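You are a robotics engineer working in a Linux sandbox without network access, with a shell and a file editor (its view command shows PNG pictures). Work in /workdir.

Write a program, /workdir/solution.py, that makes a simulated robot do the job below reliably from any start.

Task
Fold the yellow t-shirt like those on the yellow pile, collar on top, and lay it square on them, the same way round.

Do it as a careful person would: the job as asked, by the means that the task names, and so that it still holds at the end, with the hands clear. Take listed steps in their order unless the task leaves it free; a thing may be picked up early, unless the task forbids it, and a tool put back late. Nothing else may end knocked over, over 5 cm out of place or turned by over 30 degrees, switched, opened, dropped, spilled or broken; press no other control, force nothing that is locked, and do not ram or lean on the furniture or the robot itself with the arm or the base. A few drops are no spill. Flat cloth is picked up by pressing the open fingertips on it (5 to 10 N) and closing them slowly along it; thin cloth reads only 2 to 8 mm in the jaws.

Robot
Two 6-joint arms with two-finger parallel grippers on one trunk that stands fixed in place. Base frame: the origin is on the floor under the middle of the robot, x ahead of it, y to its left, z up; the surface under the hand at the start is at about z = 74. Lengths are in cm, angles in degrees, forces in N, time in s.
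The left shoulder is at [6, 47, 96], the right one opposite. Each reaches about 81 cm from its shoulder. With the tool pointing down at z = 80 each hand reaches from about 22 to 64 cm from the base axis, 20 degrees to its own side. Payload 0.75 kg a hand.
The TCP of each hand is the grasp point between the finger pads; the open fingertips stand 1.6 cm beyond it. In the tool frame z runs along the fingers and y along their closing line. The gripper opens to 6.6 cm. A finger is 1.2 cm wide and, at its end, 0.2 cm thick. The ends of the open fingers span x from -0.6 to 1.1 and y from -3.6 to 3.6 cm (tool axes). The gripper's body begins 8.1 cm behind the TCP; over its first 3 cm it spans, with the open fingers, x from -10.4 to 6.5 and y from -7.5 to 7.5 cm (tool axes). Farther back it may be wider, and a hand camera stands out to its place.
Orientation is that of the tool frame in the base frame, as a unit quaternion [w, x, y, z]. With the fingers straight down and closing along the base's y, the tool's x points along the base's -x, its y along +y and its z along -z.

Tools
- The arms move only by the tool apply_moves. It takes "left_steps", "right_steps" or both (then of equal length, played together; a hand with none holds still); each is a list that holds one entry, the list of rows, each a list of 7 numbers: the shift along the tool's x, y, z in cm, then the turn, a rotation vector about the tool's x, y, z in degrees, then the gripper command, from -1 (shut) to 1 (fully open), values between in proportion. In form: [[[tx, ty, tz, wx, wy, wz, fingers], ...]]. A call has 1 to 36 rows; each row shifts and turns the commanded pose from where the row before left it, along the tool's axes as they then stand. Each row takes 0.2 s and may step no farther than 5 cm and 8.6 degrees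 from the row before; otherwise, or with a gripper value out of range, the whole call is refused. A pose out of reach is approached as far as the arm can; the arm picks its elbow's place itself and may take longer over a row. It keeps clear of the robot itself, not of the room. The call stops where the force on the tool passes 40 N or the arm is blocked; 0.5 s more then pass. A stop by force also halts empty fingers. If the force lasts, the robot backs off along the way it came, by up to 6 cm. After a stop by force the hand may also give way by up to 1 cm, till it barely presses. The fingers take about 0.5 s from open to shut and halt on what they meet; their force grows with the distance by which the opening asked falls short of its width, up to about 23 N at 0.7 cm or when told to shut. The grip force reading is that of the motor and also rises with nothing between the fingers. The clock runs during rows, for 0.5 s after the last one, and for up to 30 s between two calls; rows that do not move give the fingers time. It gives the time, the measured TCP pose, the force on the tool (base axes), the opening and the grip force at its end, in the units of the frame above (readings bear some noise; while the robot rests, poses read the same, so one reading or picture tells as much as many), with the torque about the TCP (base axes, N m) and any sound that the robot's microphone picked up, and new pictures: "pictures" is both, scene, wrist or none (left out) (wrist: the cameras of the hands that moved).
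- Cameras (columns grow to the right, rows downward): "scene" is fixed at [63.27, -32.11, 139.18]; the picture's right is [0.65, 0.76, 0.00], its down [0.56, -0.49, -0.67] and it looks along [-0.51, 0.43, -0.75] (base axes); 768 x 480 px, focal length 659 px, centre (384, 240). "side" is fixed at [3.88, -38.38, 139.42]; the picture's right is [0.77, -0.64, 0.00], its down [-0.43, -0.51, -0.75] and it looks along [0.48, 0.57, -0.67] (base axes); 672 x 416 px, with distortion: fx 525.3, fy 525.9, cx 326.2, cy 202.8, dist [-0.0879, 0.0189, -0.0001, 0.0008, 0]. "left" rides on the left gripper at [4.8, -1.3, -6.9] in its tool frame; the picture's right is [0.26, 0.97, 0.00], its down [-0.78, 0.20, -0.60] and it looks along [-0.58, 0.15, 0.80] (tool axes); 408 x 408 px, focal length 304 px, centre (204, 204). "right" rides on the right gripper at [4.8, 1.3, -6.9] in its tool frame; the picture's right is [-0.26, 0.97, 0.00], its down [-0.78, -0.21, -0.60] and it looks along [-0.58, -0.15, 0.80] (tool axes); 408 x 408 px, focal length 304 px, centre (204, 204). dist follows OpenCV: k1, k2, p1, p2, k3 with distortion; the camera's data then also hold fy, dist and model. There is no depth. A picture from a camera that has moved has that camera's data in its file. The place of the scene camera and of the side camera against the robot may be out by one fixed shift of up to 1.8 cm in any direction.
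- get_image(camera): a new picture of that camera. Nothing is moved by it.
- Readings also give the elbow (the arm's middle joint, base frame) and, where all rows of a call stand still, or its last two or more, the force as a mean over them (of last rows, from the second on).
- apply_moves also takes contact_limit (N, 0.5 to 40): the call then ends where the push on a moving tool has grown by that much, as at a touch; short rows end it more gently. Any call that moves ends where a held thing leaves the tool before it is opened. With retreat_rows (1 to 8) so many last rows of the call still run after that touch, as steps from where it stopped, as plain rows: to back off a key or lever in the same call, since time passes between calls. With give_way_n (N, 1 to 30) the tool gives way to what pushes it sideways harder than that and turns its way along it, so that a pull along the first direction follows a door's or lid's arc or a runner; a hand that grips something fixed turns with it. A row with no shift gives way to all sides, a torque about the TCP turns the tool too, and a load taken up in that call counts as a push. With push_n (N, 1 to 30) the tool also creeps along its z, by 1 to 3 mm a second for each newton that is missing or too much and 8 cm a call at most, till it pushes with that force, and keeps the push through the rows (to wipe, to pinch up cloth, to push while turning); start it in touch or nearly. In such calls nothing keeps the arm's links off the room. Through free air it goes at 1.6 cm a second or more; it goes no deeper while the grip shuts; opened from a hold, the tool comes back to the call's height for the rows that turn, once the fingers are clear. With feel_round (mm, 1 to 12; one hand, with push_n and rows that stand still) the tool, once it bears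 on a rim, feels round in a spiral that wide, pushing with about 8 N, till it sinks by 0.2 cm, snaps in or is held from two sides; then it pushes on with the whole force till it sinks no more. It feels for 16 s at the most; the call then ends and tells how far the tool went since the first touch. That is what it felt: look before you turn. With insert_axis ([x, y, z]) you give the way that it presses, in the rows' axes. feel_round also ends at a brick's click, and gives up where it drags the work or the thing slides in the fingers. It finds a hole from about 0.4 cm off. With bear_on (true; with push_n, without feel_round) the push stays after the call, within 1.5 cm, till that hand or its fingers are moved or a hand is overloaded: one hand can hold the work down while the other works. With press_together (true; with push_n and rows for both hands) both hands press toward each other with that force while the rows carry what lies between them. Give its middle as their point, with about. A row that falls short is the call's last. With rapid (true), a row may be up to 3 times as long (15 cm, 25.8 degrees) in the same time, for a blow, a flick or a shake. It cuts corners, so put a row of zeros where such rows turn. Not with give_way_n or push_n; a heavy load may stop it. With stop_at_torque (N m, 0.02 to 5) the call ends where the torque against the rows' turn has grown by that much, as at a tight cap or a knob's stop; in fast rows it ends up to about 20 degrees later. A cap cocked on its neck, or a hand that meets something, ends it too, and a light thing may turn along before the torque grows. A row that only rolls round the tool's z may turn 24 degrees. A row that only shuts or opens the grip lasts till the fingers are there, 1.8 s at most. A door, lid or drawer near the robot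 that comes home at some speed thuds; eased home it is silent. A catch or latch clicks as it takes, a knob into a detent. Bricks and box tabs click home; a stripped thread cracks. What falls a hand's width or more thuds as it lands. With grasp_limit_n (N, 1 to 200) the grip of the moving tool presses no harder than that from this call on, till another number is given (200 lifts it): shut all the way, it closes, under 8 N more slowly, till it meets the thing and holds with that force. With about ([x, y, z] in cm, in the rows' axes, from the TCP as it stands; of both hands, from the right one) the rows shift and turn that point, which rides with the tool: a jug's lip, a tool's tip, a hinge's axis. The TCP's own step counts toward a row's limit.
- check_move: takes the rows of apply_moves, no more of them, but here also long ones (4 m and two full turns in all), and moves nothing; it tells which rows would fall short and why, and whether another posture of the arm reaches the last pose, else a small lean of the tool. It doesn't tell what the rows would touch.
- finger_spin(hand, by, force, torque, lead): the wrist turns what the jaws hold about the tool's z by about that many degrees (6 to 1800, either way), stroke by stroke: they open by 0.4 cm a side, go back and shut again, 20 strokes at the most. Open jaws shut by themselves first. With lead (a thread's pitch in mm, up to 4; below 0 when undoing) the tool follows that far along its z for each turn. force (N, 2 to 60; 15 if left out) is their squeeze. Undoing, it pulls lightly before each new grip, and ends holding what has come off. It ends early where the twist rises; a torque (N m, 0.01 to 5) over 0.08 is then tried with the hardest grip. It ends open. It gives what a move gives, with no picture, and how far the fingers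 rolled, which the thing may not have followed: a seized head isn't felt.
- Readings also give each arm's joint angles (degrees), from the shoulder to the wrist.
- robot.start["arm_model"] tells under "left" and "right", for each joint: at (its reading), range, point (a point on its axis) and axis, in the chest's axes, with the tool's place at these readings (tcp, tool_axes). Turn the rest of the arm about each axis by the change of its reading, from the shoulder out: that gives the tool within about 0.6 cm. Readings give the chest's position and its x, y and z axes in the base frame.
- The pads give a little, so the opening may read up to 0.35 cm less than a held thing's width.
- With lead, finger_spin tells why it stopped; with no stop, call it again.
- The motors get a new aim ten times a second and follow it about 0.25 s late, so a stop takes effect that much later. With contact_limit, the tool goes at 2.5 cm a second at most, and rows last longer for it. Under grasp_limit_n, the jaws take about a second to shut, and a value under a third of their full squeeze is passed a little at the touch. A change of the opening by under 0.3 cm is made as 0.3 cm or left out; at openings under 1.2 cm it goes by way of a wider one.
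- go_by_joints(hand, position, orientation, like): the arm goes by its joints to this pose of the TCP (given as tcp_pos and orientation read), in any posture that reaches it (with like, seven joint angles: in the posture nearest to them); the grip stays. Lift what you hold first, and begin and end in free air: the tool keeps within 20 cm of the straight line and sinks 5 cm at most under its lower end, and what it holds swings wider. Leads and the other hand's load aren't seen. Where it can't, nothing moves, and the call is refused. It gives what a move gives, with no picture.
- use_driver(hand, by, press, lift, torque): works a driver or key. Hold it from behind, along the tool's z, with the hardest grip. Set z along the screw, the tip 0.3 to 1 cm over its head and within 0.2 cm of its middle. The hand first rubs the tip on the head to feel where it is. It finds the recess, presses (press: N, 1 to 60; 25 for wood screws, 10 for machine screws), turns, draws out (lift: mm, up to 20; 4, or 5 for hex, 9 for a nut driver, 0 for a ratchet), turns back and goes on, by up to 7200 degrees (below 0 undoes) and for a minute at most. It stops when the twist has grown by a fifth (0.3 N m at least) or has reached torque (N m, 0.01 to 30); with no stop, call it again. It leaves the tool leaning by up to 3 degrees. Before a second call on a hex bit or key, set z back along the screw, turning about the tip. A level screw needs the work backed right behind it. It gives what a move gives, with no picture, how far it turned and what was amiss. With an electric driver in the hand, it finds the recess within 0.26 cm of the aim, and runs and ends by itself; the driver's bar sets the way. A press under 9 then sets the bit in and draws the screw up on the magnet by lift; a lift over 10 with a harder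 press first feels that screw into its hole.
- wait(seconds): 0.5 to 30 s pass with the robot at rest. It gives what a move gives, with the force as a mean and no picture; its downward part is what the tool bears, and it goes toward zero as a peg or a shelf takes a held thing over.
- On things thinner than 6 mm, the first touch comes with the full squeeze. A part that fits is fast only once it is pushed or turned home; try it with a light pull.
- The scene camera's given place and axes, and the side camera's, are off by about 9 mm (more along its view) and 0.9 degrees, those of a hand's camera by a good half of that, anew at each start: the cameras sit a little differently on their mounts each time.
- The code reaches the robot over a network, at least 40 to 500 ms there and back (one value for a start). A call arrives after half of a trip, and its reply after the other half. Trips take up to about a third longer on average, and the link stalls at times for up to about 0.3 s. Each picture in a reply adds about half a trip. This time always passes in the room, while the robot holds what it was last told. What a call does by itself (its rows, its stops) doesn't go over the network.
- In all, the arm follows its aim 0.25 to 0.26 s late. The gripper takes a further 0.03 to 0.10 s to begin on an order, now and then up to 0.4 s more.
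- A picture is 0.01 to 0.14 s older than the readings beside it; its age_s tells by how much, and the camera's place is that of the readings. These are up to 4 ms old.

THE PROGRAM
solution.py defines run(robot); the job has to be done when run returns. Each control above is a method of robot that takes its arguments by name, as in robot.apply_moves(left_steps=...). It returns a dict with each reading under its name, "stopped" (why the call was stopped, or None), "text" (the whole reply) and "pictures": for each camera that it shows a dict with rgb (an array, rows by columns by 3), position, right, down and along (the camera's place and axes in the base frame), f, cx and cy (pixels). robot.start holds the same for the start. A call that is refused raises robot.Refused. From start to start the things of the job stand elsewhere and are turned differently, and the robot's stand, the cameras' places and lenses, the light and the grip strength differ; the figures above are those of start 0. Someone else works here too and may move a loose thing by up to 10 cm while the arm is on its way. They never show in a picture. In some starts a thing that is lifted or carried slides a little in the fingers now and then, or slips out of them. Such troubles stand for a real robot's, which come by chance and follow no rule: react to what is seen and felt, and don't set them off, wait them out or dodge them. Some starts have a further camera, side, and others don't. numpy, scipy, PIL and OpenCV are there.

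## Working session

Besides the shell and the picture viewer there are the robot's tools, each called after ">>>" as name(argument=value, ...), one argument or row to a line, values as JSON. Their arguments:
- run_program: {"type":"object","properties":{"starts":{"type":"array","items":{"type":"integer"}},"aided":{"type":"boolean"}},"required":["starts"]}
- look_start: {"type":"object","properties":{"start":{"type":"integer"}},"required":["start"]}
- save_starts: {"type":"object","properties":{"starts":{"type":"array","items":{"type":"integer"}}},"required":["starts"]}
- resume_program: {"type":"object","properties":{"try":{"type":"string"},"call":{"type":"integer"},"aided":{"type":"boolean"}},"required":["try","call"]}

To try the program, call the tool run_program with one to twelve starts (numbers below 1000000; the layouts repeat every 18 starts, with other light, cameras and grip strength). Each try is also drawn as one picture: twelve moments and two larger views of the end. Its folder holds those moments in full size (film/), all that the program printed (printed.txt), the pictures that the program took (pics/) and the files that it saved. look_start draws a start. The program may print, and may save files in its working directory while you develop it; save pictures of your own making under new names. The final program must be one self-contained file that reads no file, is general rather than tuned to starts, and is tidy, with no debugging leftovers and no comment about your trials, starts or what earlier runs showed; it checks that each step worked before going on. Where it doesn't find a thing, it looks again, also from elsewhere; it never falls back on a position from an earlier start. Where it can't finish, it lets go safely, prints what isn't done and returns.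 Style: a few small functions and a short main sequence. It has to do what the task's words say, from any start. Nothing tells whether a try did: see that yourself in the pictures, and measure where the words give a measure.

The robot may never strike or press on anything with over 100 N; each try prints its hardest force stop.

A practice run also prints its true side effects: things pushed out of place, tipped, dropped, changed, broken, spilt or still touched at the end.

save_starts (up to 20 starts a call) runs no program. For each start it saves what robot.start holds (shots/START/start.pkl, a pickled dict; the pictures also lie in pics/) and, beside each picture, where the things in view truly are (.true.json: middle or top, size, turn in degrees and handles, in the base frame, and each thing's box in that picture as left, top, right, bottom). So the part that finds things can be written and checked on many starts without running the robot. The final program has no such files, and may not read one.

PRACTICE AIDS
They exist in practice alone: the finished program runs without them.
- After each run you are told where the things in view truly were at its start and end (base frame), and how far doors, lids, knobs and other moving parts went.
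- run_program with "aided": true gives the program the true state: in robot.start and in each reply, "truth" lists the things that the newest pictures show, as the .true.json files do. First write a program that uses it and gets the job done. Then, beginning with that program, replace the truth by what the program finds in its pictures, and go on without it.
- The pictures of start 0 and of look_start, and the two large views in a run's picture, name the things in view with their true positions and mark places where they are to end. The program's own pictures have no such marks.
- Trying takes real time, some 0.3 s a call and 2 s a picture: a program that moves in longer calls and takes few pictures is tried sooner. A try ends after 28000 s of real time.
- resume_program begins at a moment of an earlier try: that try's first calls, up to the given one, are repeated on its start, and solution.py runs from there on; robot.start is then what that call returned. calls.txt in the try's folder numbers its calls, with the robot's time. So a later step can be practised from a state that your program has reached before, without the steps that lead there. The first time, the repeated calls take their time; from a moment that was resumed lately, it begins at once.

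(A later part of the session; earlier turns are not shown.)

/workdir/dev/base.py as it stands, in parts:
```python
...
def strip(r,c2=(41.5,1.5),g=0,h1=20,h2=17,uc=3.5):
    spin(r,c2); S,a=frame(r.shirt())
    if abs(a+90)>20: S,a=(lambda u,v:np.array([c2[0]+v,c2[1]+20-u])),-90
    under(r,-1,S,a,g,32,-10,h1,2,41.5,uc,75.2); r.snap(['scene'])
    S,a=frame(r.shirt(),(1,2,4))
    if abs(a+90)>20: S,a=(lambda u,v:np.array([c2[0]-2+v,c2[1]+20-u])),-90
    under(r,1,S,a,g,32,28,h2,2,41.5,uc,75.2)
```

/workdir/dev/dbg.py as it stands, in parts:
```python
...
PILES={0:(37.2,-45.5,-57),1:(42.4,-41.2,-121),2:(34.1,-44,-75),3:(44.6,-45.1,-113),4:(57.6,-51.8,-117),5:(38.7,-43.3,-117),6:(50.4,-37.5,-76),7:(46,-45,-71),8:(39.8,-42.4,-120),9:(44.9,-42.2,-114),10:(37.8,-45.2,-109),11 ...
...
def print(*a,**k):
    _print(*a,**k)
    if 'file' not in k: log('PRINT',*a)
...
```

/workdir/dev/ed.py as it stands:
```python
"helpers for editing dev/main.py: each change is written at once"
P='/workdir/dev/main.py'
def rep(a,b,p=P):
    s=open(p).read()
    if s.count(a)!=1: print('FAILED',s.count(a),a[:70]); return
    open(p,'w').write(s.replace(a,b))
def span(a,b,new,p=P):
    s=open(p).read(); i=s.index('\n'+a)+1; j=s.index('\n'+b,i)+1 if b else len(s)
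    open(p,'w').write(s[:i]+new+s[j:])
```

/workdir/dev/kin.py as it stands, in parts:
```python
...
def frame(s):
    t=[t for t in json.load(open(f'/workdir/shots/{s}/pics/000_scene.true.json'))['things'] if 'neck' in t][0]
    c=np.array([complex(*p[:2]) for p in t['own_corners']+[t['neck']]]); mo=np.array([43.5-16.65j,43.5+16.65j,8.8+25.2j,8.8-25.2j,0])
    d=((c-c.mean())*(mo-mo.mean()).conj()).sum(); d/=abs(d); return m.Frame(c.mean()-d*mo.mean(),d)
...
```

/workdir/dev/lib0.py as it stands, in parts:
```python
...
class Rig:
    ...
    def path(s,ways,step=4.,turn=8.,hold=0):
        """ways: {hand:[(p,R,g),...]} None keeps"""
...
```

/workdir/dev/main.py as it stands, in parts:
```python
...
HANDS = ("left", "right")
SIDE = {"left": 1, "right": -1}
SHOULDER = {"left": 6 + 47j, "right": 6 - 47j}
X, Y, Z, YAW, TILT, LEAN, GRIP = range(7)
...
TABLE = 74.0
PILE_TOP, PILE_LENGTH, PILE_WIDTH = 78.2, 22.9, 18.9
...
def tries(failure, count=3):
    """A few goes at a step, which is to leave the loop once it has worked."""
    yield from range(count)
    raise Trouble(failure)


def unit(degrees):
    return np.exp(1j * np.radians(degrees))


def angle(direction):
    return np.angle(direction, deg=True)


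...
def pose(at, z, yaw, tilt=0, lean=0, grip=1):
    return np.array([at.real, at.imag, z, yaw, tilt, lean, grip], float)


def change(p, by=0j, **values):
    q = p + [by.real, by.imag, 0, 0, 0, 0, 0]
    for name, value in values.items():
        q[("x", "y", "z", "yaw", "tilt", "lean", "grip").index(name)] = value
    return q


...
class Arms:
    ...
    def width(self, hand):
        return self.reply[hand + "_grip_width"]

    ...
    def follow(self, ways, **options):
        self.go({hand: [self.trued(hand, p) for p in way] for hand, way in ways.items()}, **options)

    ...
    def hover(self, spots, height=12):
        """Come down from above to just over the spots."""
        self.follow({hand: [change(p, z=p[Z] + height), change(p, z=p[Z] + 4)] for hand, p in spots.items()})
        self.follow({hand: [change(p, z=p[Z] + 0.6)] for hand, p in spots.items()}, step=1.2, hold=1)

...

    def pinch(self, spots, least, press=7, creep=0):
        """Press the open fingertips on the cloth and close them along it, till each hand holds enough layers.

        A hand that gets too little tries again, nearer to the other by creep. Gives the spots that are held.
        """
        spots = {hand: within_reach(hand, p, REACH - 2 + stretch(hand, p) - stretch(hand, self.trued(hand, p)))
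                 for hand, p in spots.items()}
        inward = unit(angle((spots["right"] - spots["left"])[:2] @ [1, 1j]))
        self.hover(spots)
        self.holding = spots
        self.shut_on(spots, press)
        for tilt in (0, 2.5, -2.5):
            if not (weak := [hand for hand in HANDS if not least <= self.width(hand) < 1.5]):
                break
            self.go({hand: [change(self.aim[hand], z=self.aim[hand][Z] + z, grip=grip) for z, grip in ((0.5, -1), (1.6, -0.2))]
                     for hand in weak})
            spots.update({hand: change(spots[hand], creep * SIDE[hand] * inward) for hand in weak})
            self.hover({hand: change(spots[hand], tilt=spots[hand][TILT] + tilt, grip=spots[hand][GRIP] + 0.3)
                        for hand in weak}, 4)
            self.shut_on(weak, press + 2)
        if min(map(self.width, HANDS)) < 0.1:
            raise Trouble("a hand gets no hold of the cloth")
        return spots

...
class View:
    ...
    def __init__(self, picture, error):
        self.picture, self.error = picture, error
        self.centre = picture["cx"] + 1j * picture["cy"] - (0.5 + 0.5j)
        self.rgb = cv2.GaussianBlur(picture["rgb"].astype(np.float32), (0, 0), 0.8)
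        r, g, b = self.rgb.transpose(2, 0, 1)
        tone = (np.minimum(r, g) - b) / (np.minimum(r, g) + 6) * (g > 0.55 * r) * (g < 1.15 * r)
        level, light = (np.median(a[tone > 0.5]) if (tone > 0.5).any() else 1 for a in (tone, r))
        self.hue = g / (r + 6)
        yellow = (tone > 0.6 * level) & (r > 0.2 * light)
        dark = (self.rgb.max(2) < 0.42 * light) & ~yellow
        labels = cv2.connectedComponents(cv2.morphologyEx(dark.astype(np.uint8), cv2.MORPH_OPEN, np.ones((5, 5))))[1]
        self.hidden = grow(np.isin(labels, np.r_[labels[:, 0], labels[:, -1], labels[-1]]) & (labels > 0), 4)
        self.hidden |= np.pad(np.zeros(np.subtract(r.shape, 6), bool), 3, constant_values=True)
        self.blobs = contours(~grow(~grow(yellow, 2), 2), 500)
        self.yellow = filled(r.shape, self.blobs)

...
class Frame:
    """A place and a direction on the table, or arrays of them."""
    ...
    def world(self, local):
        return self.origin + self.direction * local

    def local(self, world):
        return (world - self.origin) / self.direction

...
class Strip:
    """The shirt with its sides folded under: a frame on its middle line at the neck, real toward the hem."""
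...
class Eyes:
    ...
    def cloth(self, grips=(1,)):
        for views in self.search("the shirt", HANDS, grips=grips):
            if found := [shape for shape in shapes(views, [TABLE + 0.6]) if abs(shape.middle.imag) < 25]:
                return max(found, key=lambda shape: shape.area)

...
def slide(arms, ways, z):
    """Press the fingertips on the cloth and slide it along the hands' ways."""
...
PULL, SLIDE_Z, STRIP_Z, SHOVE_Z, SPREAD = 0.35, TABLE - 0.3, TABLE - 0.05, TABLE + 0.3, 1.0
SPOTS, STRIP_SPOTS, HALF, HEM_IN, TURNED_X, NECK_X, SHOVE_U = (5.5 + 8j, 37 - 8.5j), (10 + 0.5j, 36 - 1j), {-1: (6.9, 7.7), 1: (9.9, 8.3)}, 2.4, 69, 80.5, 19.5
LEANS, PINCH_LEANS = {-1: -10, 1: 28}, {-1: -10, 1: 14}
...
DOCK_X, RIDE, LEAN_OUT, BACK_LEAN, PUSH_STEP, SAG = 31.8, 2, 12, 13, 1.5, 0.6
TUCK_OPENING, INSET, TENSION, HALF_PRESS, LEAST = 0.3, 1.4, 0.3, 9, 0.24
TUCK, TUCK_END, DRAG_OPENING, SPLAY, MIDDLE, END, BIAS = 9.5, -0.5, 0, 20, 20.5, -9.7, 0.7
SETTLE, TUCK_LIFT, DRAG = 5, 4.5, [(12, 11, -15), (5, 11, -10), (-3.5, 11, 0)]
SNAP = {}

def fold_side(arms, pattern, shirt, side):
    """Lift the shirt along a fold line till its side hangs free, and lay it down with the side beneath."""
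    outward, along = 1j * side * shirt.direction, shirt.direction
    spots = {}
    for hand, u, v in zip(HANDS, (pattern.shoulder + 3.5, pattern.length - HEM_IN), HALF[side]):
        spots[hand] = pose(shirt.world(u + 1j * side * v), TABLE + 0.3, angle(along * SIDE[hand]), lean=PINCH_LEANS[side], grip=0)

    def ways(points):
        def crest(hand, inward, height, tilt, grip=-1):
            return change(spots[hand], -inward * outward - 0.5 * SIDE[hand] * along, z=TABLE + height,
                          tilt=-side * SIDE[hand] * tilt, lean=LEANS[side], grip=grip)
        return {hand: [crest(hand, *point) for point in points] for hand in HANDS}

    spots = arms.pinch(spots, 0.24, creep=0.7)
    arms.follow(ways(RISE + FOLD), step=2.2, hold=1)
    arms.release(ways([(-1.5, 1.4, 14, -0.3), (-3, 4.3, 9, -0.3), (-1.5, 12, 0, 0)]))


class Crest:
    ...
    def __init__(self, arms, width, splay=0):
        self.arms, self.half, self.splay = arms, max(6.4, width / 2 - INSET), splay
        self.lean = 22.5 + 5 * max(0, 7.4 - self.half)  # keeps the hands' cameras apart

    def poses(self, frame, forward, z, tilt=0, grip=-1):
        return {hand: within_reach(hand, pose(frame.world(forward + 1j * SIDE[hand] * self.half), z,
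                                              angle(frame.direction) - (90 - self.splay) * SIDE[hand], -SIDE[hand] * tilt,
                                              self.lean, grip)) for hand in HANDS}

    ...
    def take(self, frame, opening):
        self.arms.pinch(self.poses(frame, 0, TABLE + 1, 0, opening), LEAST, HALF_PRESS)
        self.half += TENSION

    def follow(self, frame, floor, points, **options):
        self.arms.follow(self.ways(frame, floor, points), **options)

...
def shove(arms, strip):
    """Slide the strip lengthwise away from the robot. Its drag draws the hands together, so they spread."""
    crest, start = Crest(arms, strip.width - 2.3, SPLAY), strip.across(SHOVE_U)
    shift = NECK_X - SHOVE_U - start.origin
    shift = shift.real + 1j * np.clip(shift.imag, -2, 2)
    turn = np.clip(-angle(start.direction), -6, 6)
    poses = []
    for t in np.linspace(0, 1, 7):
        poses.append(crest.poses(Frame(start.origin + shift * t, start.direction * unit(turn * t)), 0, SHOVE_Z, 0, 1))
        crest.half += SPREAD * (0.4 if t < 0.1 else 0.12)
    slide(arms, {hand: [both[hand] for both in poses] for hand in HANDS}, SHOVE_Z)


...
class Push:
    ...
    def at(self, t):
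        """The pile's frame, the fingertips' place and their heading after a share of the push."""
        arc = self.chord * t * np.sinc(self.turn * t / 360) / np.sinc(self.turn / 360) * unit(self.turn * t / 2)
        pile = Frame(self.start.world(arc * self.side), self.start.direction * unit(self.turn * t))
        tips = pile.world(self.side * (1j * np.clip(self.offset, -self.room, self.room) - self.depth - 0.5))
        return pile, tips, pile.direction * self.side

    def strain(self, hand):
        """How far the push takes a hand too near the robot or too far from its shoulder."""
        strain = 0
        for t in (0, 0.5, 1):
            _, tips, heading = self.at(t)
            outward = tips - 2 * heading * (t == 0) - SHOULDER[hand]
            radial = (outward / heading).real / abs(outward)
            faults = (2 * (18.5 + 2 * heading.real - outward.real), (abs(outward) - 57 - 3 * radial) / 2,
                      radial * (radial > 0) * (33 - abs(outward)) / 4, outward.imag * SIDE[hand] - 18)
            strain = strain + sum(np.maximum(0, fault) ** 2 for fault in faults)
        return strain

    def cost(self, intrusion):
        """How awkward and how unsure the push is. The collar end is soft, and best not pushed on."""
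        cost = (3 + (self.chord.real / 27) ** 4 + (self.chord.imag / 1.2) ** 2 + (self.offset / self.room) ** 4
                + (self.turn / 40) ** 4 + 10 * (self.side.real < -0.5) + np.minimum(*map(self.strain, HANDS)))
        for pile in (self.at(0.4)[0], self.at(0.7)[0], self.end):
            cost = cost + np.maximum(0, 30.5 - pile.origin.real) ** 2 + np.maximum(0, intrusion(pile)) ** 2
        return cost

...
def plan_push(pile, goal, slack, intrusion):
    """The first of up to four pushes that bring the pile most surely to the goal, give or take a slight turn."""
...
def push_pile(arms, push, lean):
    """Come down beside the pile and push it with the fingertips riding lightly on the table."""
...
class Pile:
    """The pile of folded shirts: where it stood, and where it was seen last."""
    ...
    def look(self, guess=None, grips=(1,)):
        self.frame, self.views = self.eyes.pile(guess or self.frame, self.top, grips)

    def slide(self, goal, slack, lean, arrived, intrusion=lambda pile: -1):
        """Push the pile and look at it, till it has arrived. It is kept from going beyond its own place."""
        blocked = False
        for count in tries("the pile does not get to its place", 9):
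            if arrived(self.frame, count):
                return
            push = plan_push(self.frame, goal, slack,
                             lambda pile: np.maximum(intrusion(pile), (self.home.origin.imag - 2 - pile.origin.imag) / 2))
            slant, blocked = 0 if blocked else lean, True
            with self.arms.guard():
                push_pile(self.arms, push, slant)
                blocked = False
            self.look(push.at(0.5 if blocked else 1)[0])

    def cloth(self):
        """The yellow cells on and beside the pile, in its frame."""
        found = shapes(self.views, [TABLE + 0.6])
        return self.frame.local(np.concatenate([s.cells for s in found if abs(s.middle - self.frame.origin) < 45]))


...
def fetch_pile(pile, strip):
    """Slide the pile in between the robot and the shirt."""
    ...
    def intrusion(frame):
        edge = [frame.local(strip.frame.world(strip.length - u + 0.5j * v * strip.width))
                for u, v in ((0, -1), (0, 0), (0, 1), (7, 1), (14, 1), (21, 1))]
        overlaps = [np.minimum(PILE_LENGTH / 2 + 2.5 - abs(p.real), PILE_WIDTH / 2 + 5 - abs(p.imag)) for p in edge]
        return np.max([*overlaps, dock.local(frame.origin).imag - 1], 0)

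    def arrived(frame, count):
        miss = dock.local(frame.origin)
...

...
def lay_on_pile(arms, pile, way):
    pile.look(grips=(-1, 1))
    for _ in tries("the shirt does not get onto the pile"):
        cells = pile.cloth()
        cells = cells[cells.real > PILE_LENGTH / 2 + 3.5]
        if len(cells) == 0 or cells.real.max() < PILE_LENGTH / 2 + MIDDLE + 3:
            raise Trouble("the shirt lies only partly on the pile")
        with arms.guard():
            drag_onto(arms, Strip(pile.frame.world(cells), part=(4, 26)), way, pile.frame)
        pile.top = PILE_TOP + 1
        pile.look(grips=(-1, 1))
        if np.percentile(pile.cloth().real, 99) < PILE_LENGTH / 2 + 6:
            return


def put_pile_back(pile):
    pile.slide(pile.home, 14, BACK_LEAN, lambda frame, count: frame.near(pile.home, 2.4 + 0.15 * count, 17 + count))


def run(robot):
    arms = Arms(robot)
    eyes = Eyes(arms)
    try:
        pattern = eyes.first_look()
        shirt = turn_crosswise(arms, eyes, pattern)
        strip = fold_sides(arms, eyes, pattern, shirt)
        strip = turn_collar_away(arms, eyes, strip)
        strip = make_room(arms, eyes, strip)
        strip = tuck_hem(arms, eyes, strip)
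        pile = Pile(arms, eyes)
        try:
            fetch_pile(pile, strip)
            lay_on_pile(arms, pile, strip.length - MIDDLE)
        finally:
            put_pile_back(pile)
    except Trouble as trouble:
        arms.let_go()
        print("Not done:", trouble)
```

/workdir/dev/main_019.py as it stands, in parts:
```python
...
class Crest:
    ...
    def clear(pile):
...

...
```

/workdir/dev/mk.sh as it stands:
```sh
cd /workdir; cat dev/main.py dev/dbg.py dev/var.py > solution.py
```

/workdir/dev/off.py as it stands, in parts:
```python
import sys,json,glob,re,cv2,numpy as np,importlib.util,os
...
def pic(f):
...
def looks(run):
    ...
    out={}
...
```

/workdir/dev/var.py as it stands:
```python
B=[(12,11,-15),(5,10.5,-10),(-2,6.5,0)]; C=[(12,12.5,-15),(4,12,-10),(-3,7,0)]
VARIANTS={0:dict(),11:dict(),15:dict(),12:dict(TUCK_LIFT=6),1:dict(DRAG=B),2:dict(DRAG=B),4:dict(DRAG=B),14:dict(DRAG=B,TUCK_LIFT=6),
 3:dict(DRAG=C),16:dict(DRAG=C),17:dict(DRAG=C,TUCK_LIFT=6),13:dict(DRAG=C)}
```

```bash
cd /workdir; cat dev/ed.py; cat > /tmp/e.py <<'E'
import sys; sys.path.insert(0,'/workdir/dev')
from ed import *
rep('''        level, light = (np.median(a[tone > 0.5]) if (tone > 0.5).any() else 1 for a in (tone, r))
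''','''        level, light = (np.median(a[tone > 0.5]) if (tone > 0.5).any() else 1 for a in (tone, r))
        light = max(light, 0.8 * np.percentile(r, 85))
''')
rep('''def pinch(self, spots, least, press=7, creep=0):
        """Press the open fingertips on the cloth and close them along it, till each hand holds enough layers.

        A hand that gets too little tries again, nearer to the other by creep. Gives the spots that are held.
''','''def pinch(self, spots, press):
        """Press the open fingertips on the cloth and close them along it, till each hand holds front and back.

        A hand that gets too little tries again, farther in from the edge. Gives the spots that are held.
''')
rep("if not least <= self.width(hand) < 1.5]","if not TWO_LAYERS <= self.width(hand) < 1.5]")
rep("((0.5, -1), (1.6, -0.2))","((1.3, -1), (2.6, -0.2))")
rep("spots.update({hand: change(spots[hand], creep * SIDE[hand] * inward) for hand in weak})",
    "spots.update({hand: change(spots[hand], 0.6 * SIDE[hand] * inward, lean=spots[hand][LEAN] + 2) for hand in weak})")
rep("spots = arms.pinch(spots, 0.24, creep=0.7)","spots = arms.pinch(spots, 7)")
rep('''        self.arms, self.half, self.splay = arms, max(6.4, width / 2 - INSET), splay
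        self.lean = 22.5 + 5 * max(0, 7.4 - self.half)  # keeps the hands' cameras apart
''','''        self.arms, self.splay = arms, splay
        self.offsets = {hand: SIDE[hand] * max(6.4, width / 2 - INSET) for hand in HANDS}
        self.lean = 22.5 + 5 * max(0, 7.4 - self.offsets["left"])  # keeps the hands' bodies apart

    def spread(self, by):
        self.offsets = {hand: offset + SIDE[hand] * by for hand, offset in self.offsets.items()}
''')
rep("forward + 1j * SIDE[hand] * self.half), z,","forward + 1j * self.offsets[hand]), z,")
rep('''        self.arms.pinch(self.poses(frame, 0, TABLE + 1, 0, opening), LEAST, HALF_PRESS)
        self.half += TENSION
''','''        spots = self.arms.pinch(self.poses(frame, 0, TABLE + 1, 0, opening), HALF_PRESS)
        offsets = {hand: frame.local(p[X] + 1j * p[Y]).imag for hand, p in spots.items()}
        self.lean += 2 * (self.offsets["left"] - self.offsets["right"] - offsets["left"] + offsets["right"])
        self.offsets = offsets
        self.spread(TENSION)
''')
rep("crest.half += SPREAD * (0.4 if t < 0.1 else 0.12)","crest.spread(SPREAD * (0.4 if t < 0.1 else 0.12))")
rep("HALF_PRESS, LEAST = 0.3, 1.4, 0.3, 9, 0.24","HALF_PRESS, TWO_LAYERS = 0.3, 1.6, 0.3, 9, 0.24")
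rep("{-1: (6.9, 7.7), 1: (9.9, 8.3)}","{-1: (7.0, 8.1), 1: (9.9, 8.6)}")
rep("20.5, -9.7, 0.7","20.5, -9.3, 0.5")
rep("[(12, 11, -15), (5, 11, -10), (-3.5, 11, 0)]\nSNAP = {}","[(12, 12.5, -15), (4, 12, -10), (-3, 7, 0)]\nSQUEEZE, SQUEEZE_LEAN, BEYOND = 0.15, 5, 0.5")
rep("faults = (2 * (18.5 + 2 * heading.real - outward.real)","faults = (2 * (19.8 + 2.5 * heading.real - outward.real)")
rep("(self.home.origin.imag - 2 - pile.origin.imag) / 2))","self.home.origin.imag - BEYOND - pile.origin.imag))")
rep('''    pile.look(grips=(-1, 1))
    for _ in tries("the shirt does not get onto the pile"):
''','''    for _ in tries("the shirt does not get onto the pile"):
        pile.look(grips=(-1, 1))
''')
rep('''        pile.top = PILE_TOP + 1
        pile.look(grips=(-1, 1))
''','''        pile.top = PILE_TOP + 1
        pile.look()
''')
rep('''def put_pile_back(pile):''','''def square_up(arms, pile):
    """Close in on the pile's shoulders from both sides, which nudges in whatever overhangs."""
    def beside(gap):
        return {hand: pose(pile.frame.world(5 + 1j * SIDE[hand] * (PILE_WIDTH / 2 + gap)), TABLE + 0.8,
                           angle(pile.frame.direction) - 90 * SIDE[hand], lean=SQUEEZE_LEAN) for hand in HANDS}

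    with arms.guard():
        arms.hover(beside(5.5))
        arms.follow({hand: [p] for hand, p in beside(SQUEEZE).items()}, step=0.8, hold=3)
        arms.follow({hand: [p] for hand, p in beside(4).items()}, step=2)
    pile.look()


def put_pile_back(pile):''')
rep('''            lay_on_pile(arms, pile, strip.length - MIDDLE)
''','''            lay_on_pile(arms, pile, strip.length - MIDDLE)
            square_up(arms, pile)
''')
E
python3 /tmp/e.py; sh dev/mk.sh; cat > dev/plans.py <<'E'
# plans.py : the push plans out and back for all homes, with perfect pushes
import sys; sys.path.insert(0,'/workdir/dev')
from off import *
for a in sys.argv[2:]: k,v=a.split('='); setattr(m,k,float(v))
class A:
    def guard(s):
        import contextlib; return contextlib.nullcontext()
class Ey:
    def pile(s,guess,top,grips): return m.Frame(complex(guess.origin),complex(guess.direction)),None
out=[]
def pp(arms,p,lean):
    h=min(reversed(m.HANDS),key=p.strain); t=np.array([p.at(k)[1] for k in(0,.5,1)])
    out.append(f"{h[0]}{'CL?R'[int(np.round(m.angle(-p.side)/90))%4].replace('?','K')} {complex(p.end.origin):.0f}/{m.angle(p.end.direction):.0f}({p.cost(lambda q:0):.0f})".replace('j','')+(f' Y{t.imag.min()-2:.0f}' if t.imag.min()<-55 else '')+(f' X{t.real.min():.1f}' if t.real.min()<26.5 else ''))
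m.push_pile=pp
for s in map(int,sys.argv[1].split(',')):
    x,y,yaw=m.PILES[s]; P=m.Pile.__new__(m.Pile); P.arms,P.eyes,P.top=A(),Ey(),78; P.home=P.frame=m.Frame(x-.8+1j*y,m.unit(yaw+90))
    S=m.Strip.__new__(m.Strip); S.frame,S.length,S.width=m.Frame(78+0j,-1+0j),32,16.5
    out.clear()
    try: m.fetch_pile(P,S); out.append('||'); P.frame=m.Frame(30.8+0j,1+0j); m.put_pile_back(P)
    except m.Trouble as e: out.append(str(e))
    print(s,f'{x:.0f},{y:.0f}/{yaw+90}',' '.join(out))
E
cd /tmp; python3 /workdir/dev/plans.py 0,1,2,3,4,5,6,7,8,9,10,11,12,13,14,15,16,17
```

```text
"helpers for editing dev/main.py: each change is written at once"
P='/workdir/dev/main.py'
def rep(a,b,p=P):
    s=open(p).read()
    if s.count(a)!=1: print('FAILED',s.count(a),a[:70]); return
    open(p,'w').write(s.replace(a,b))
def span(a,b,new,p=P):
    s=open(p).read(); i=s.index('\n'+a)+1; j=s.index('\n'+b,i)+1 if b else len(s)
    open(p,'w').write(s[:i]+new+s[j:])
0 37,-46/33 rR 31-31/5(4) Y-58 rR 31-8/-4(4) rR 32+0/0(3) || lL 31-18/0(3) rL 34-38/16(3) rL 36-46/26(3)
1 42,-41/-31 rR 45-31/-6(4) rL 46-42/19(4) rR 37-23/32(3) rR 32-5/3(4) rR 32+0/0(3) || rR 30+8/5(3) lL 38-14/32(4) rL 43-33/-3(4) rL 42-41/-24(4)
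2 34,-44/15 rR 31-15/-4(5) rR 32+0/-2(3) || lL 31-16/0(3) rL 32-36/5(3) rL 33-44/15(3)
3 45,-45/-23 rR 46-37/-4(4) Y-58 rL 46-45/11(3) rR 40-29/32(3) rR 32-5/5(4) rR 32+0/0(3) || rR 31+3/5(3) lL 36-14/30(3) rL 44-37/5(4) rL 44-45/-16(4)
4 58,-52/-27 rR 59-42/-2(4) Y-65 rL 60-52/5(3) rR 48-29/50(12) Y-64 rR 36-19/40(4) rR 32-8/6(5) rR 32+0/0(3) || lL 32-10/13(3) rL 42-31/40(4) rL 49-51/-3(5) rK 57-52/-20(5)
5 39,-43/-27 rR 36-24/30(9) rR 32-8/3(3) rR 32+0/0(3) || lL 34-18/22(3) rL 37-40/-6(4) rL 38-43/-20(4)
6 50,-38/14 rR 41-24/51(4) rR 32-8/6(5) rR 32+0/0(3) || rR 30+8/5(3) lL 36-10/30(4) rL 46-28/27(3) rL 50-38/14(3)
7 46,-45/19 rR 38-29/30(3) rR 32-8/3(4) rR 32+0/0(3) || lL 33-15/19(3) rL 41-35/25(3) rL 45-45/19(3)
8 40,-42/-30 rR 42-30/1(4) rL 44-40/14(3) rR 36-24/30(3) rR 32-8/3(3) rR 32+0/0(3) || lL 34-18/22(3) rL 40-42/6(4) rR 41-35/-6(3) rL 39-42/-23(3)
9 45,-42/-24 rR 46-29/7(4) rL 49-42/23(3) rR 41-28/40(3) rR 32-8/8(4) rR 32+0/0(3) || rR 30+8/5(3) lL 38-14/32(4) rL 44-34/4(4) rL 44-42/-17(4)
10 38,-45/-19 rR 36-28/20(5) Y-58 rR 32-8/5(3) rR 32+0/0(3) || lL 34-18/22(3) rL 38-37/-2(4) rL 37-45/-19(3)
11 58,-48/1 rR 51-31/44(7) Y-60 rR 41-22/52(3) rR 32-7/9(5) rR 32+0/0(3) || lL 32-10/13(3) rL 41-29/37(4) rL 50-49/11(4) rK 58-48/1(4)
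12 42,-41/8 rR 36-26/27(3) rR 32-8/0(3) rR 32+0/0(3) || lL 34-18/22(3) rL 41-41/8(4)
13 36,-38/32 rR 31-15/-4(6) X26.2 rR 32+0/-2(3) || lL 31-18/0(3) rL 35-38/25(4)
14 37,-39/2 rR 33-18/11(4) rR 32+0/0(3) || lL 33-18/14(3) rL 36-39/2(3)
15 52,-42/-23 rC 31-36/-11(17) rR 32-13/6(4) rR 32+0/0(3) || rR 31+3/5(3) lL 36-14/30(3) rL 41-38/-11(5) rK 51-42/-23(5)
16 39,-48/-13 rR 37-30/19(4) Y-60 rR 32-8/5(4) rR 32+0/0(3) || lL 34-18/22(3) rL 39-40/1(4) rL 38-48/-13(3)
17 36,-45/-28 rR 36-28/20(6) Y-59 rR 32-8/5(3) rR 32+0/0(3) || lL 34-18/22(3) rL 37-40/-11(4) rL 36-45/-21(3)
```

```bash
cd /workdir; cat > /tmp/e.py <<'E'
import sys; sys.path.insert(0,'/workdir/dev')
from ed import *
span('    def slide(self, goal','    def cloth(self):','''    def slide(self, goal, slack, lean, arrived, intrusion=lambda pile: -1):
        """Push the pile and look at it, till it has arrived. It is kept from the wall and from overshooting."""
        right = min(self.home.origin.imag - 2.5, SHOULDER["right"].imag + 2)
        left = max(self.frame.origin.imag, goal.origin.imag) + 1
        blocked = False
        for count in tries("the pile does not get to its place", 10):
            if arrived(self.frame, count):
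                return
            push = plan_push(self.frame, goal, slack,
                             lambda pile: np.maximum(intrusion(pile), np.maximum(right - pile.origin.imag, pile.origin.imag - left)))
            slant, blocked = 0 if blocked else lean, True
            with self.arms.guard():
                push_pile(self.arms, push, slant)
                blocked = False
            self.look(push.at(0.5 if blocked else 1)[0])

''')
rep("SQUEEZE, SQUEEZE_LEAN, BEYOND = 0.15, 5, 0.5","SQUEEZE, SQUEEZE_LEAN = 0.15, 5")
rep("return np.max([*overlaps, dock.local(frame.origin).imag - 1], 0)","return np.max(overlaps, 0)")
E
python3 /tmp/e.py; sh dev/mk.sh; cd /tmp; python3 /workdir/dev/plans.py 0,1,2,3,4,5,6,7,8,9,10,11,12,13,14,15,16,17
```

```text
0 37,-46/33 rR 31-31/5(4) Y-58 rR 31-8/-4(4) rR 32+0/0(3) || lL 31-18/0(3) rL 34-38/16(3) rL 36-46/26(3)
1 42,-41/-31 rL 39-46/-18(4) rR 38-28/25(5) Y-59 rR 32-5/5(4) rR 32+0/0(3) || lL 36-19/30(7) X26.5 rL 41-44/-13(6) rR 42-41/-24(4)
2 34,-44/15 rR 31-15/-4(5) rR 32+0/-2(3) || lL 31-16/0(3) rL 32-36/5(3) rL 33-44/15(3)
3 45,-45/-23 rL 43-48/-16(3) rR 41-32/30(6) Y-61 rR 32-8/8(4) rR 32+0/0(3) || lL 33-15/19(3) rL 39-30/28(3) rL 43-48/-7(4) rR 44-45/-16(3) Y-59
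4 58,-52/-27 rL 56-55/-20(3) rR 56-52/-13(7) Y-67 rL 56-55/-5(3) rR 50-35/40(9) Y-67 rR 37-19/40(3) rR 31-5/2(4) rR 32+0/0(3) || lL 32-10/13(3) rL 42-31/40(4) rL 49-51/-3(5) rK 57-52/-20(5)
5 39,-43/-27 rL 37-46/-20(3) rR 36-28/20(5) Y-59 rR 32-8/5(3) rR 32+0/0(3) || lL 34-18/22(3) rL 37-40/-6(4) rL 38-43/-20(4)
6 50,-38/14 rR 41-24/51(4) rR 32-8/6(5) rR 32+0/0(3) || lL 32-10/13(3) rL 41-28/40(4) rL 52-45/24(4) rR 50-38/14(3) Y-57
7 46,-45/19 rR 38-29/30(3) rR 32-8/3(4) rR 32+0/0(3) || lL 33-15/19(3) rL 41-35/25(3) rL 45-45/19(3)
8 40,-42/-30 rL 36-46/-20(3) rR 36-28/20(5) Y-59 rR 32-8/5(3) rR 32+0/0(3) || lL 33-15/19(3) rL 37-28/19(3) rL 38-45/-16(4) rR 39-42/-23(3)
9 45,-42/-24 rL 43-45/-17(3) rR 43-32/14(4) Y-58 rR 39-23/40(4) rR 32-5/3(4) rR 32+0/0(3) || lL 33-15/19(3) rL 41-32/29(3) rL 44-45/-8(5) rR 44-42/-17(3)
10 38,-45/-19 rR 36-28/20(5) Y-58 rR 32-8/5(3) rR 32+0/0(3) || lL 34-18/22(3) rL 38-37/-2(4) rL 37-45/-19(3)
11 58,-48/1 rR 51-31/44(7) Y-60 rR 41-22/52(3) rR 32-7/9(5) rR 32+0/0(3) || lL 34-18/22(3) rL 44-33/43(3) rL 52-49/11(4) rK 58-48/1(3)
12 42,-41/8 rR 36-26/27(3) rR 32-8/0(3) rR 32+0/0(3) || lL 34-18/22(3) rL 41-41/8(4)
13 36,-38/32 rR 31-15/-4(6) X26.2 rR 32+0/-2(3) || lL 31-18/0(3) rL 35-38/25(4)
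14 37,-39/2 rR 33-18/11(4) rR 32+0/0(3) || lL 33-18/14(3) rL 36-39/2(3)
15 52,-42/-23 rC 31-36/-11(17) rR 32-13/6(4) rR 32+0/0(3) || lL 36-19/30(7) X26.5 rL 41-38/-11(6) rK 51-42/-23(5)
16 39,-48/-13 rR 37-30/19(4) Y-60 rR 32-8/5(4) rR 32+0/0(3) || lL 34-18/22(3) rL 39-40/1(4) rL 38-48/-13(3)
17 36,-45/-28 rR 36-28/20(6) Y-59 rR 32-8/5(3) rR 32+0/0(3) || lL 34-18/22(3) rL 37-40/-11(4) rL 36-45/-21(3)
```

```bash
cd /workdir; python3 - <<'E'
import sys; sys.path.insert(0,'/workdir/dev')
from ed import *
rep('SHOULDER["right"].imag + 2)','SHOULDER["right"].imag + 3)')
E
cat > dev/var.py <<'E'
DD=[(12,13.8,-15),(4,13.3,-10),(-3,7.5,0)]
VARIANTS={k:dict(DRAG=DD) for k in (18,22,24,26,28,33)}
E
sh dev/mk.sh; cp dev/main.py dev/main_025.py; python3 dev/dry2.py 0 1 4 2>&1 | grep -v '^LIMIT \(lay\|drag\).*\]$' | cut -c1-200 | tail -30
```

```text
== 0 37.2 -45.5 33  33-30/4(c4)  31-8/3(c4)  30-0/-2(c4)  31-18/8(c3)  36-39/15(c3)  38-46/27(c4)  5s
== 1 42.4 -41.2 -31  30-36/-16(c13)  32-18/1(c4)  32-0/2(c3)  35-13/28(c3)  42-25/21(c3)  42-39/-12(c4)  5s
== 4 57.6 -51.8 -27  56-54/-19(c3)  51-38/38(c24)  41-27/52(c3)  32-10/4(c6)  32+1/1(c3)  34-12/26(c3)  46-33/35(c4)  50-51/-6(c5)
LIMIT slide/push_pile/hover right [ -0.1   3.8  22.1 -69.8   0.6  14.9  28. ] [-0.  12.4 22.2 -3.4  9.  81.5 28.1]
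LIMIT put_pile_back/slide/push_pile right [ -0.5  12.4  22.1 -69.8   0.6  19.6  28.1] [ 4.6 24.  34.8 -8.4 18.2 81.5 40.7]  58-51/-20(c4)  7s|
```

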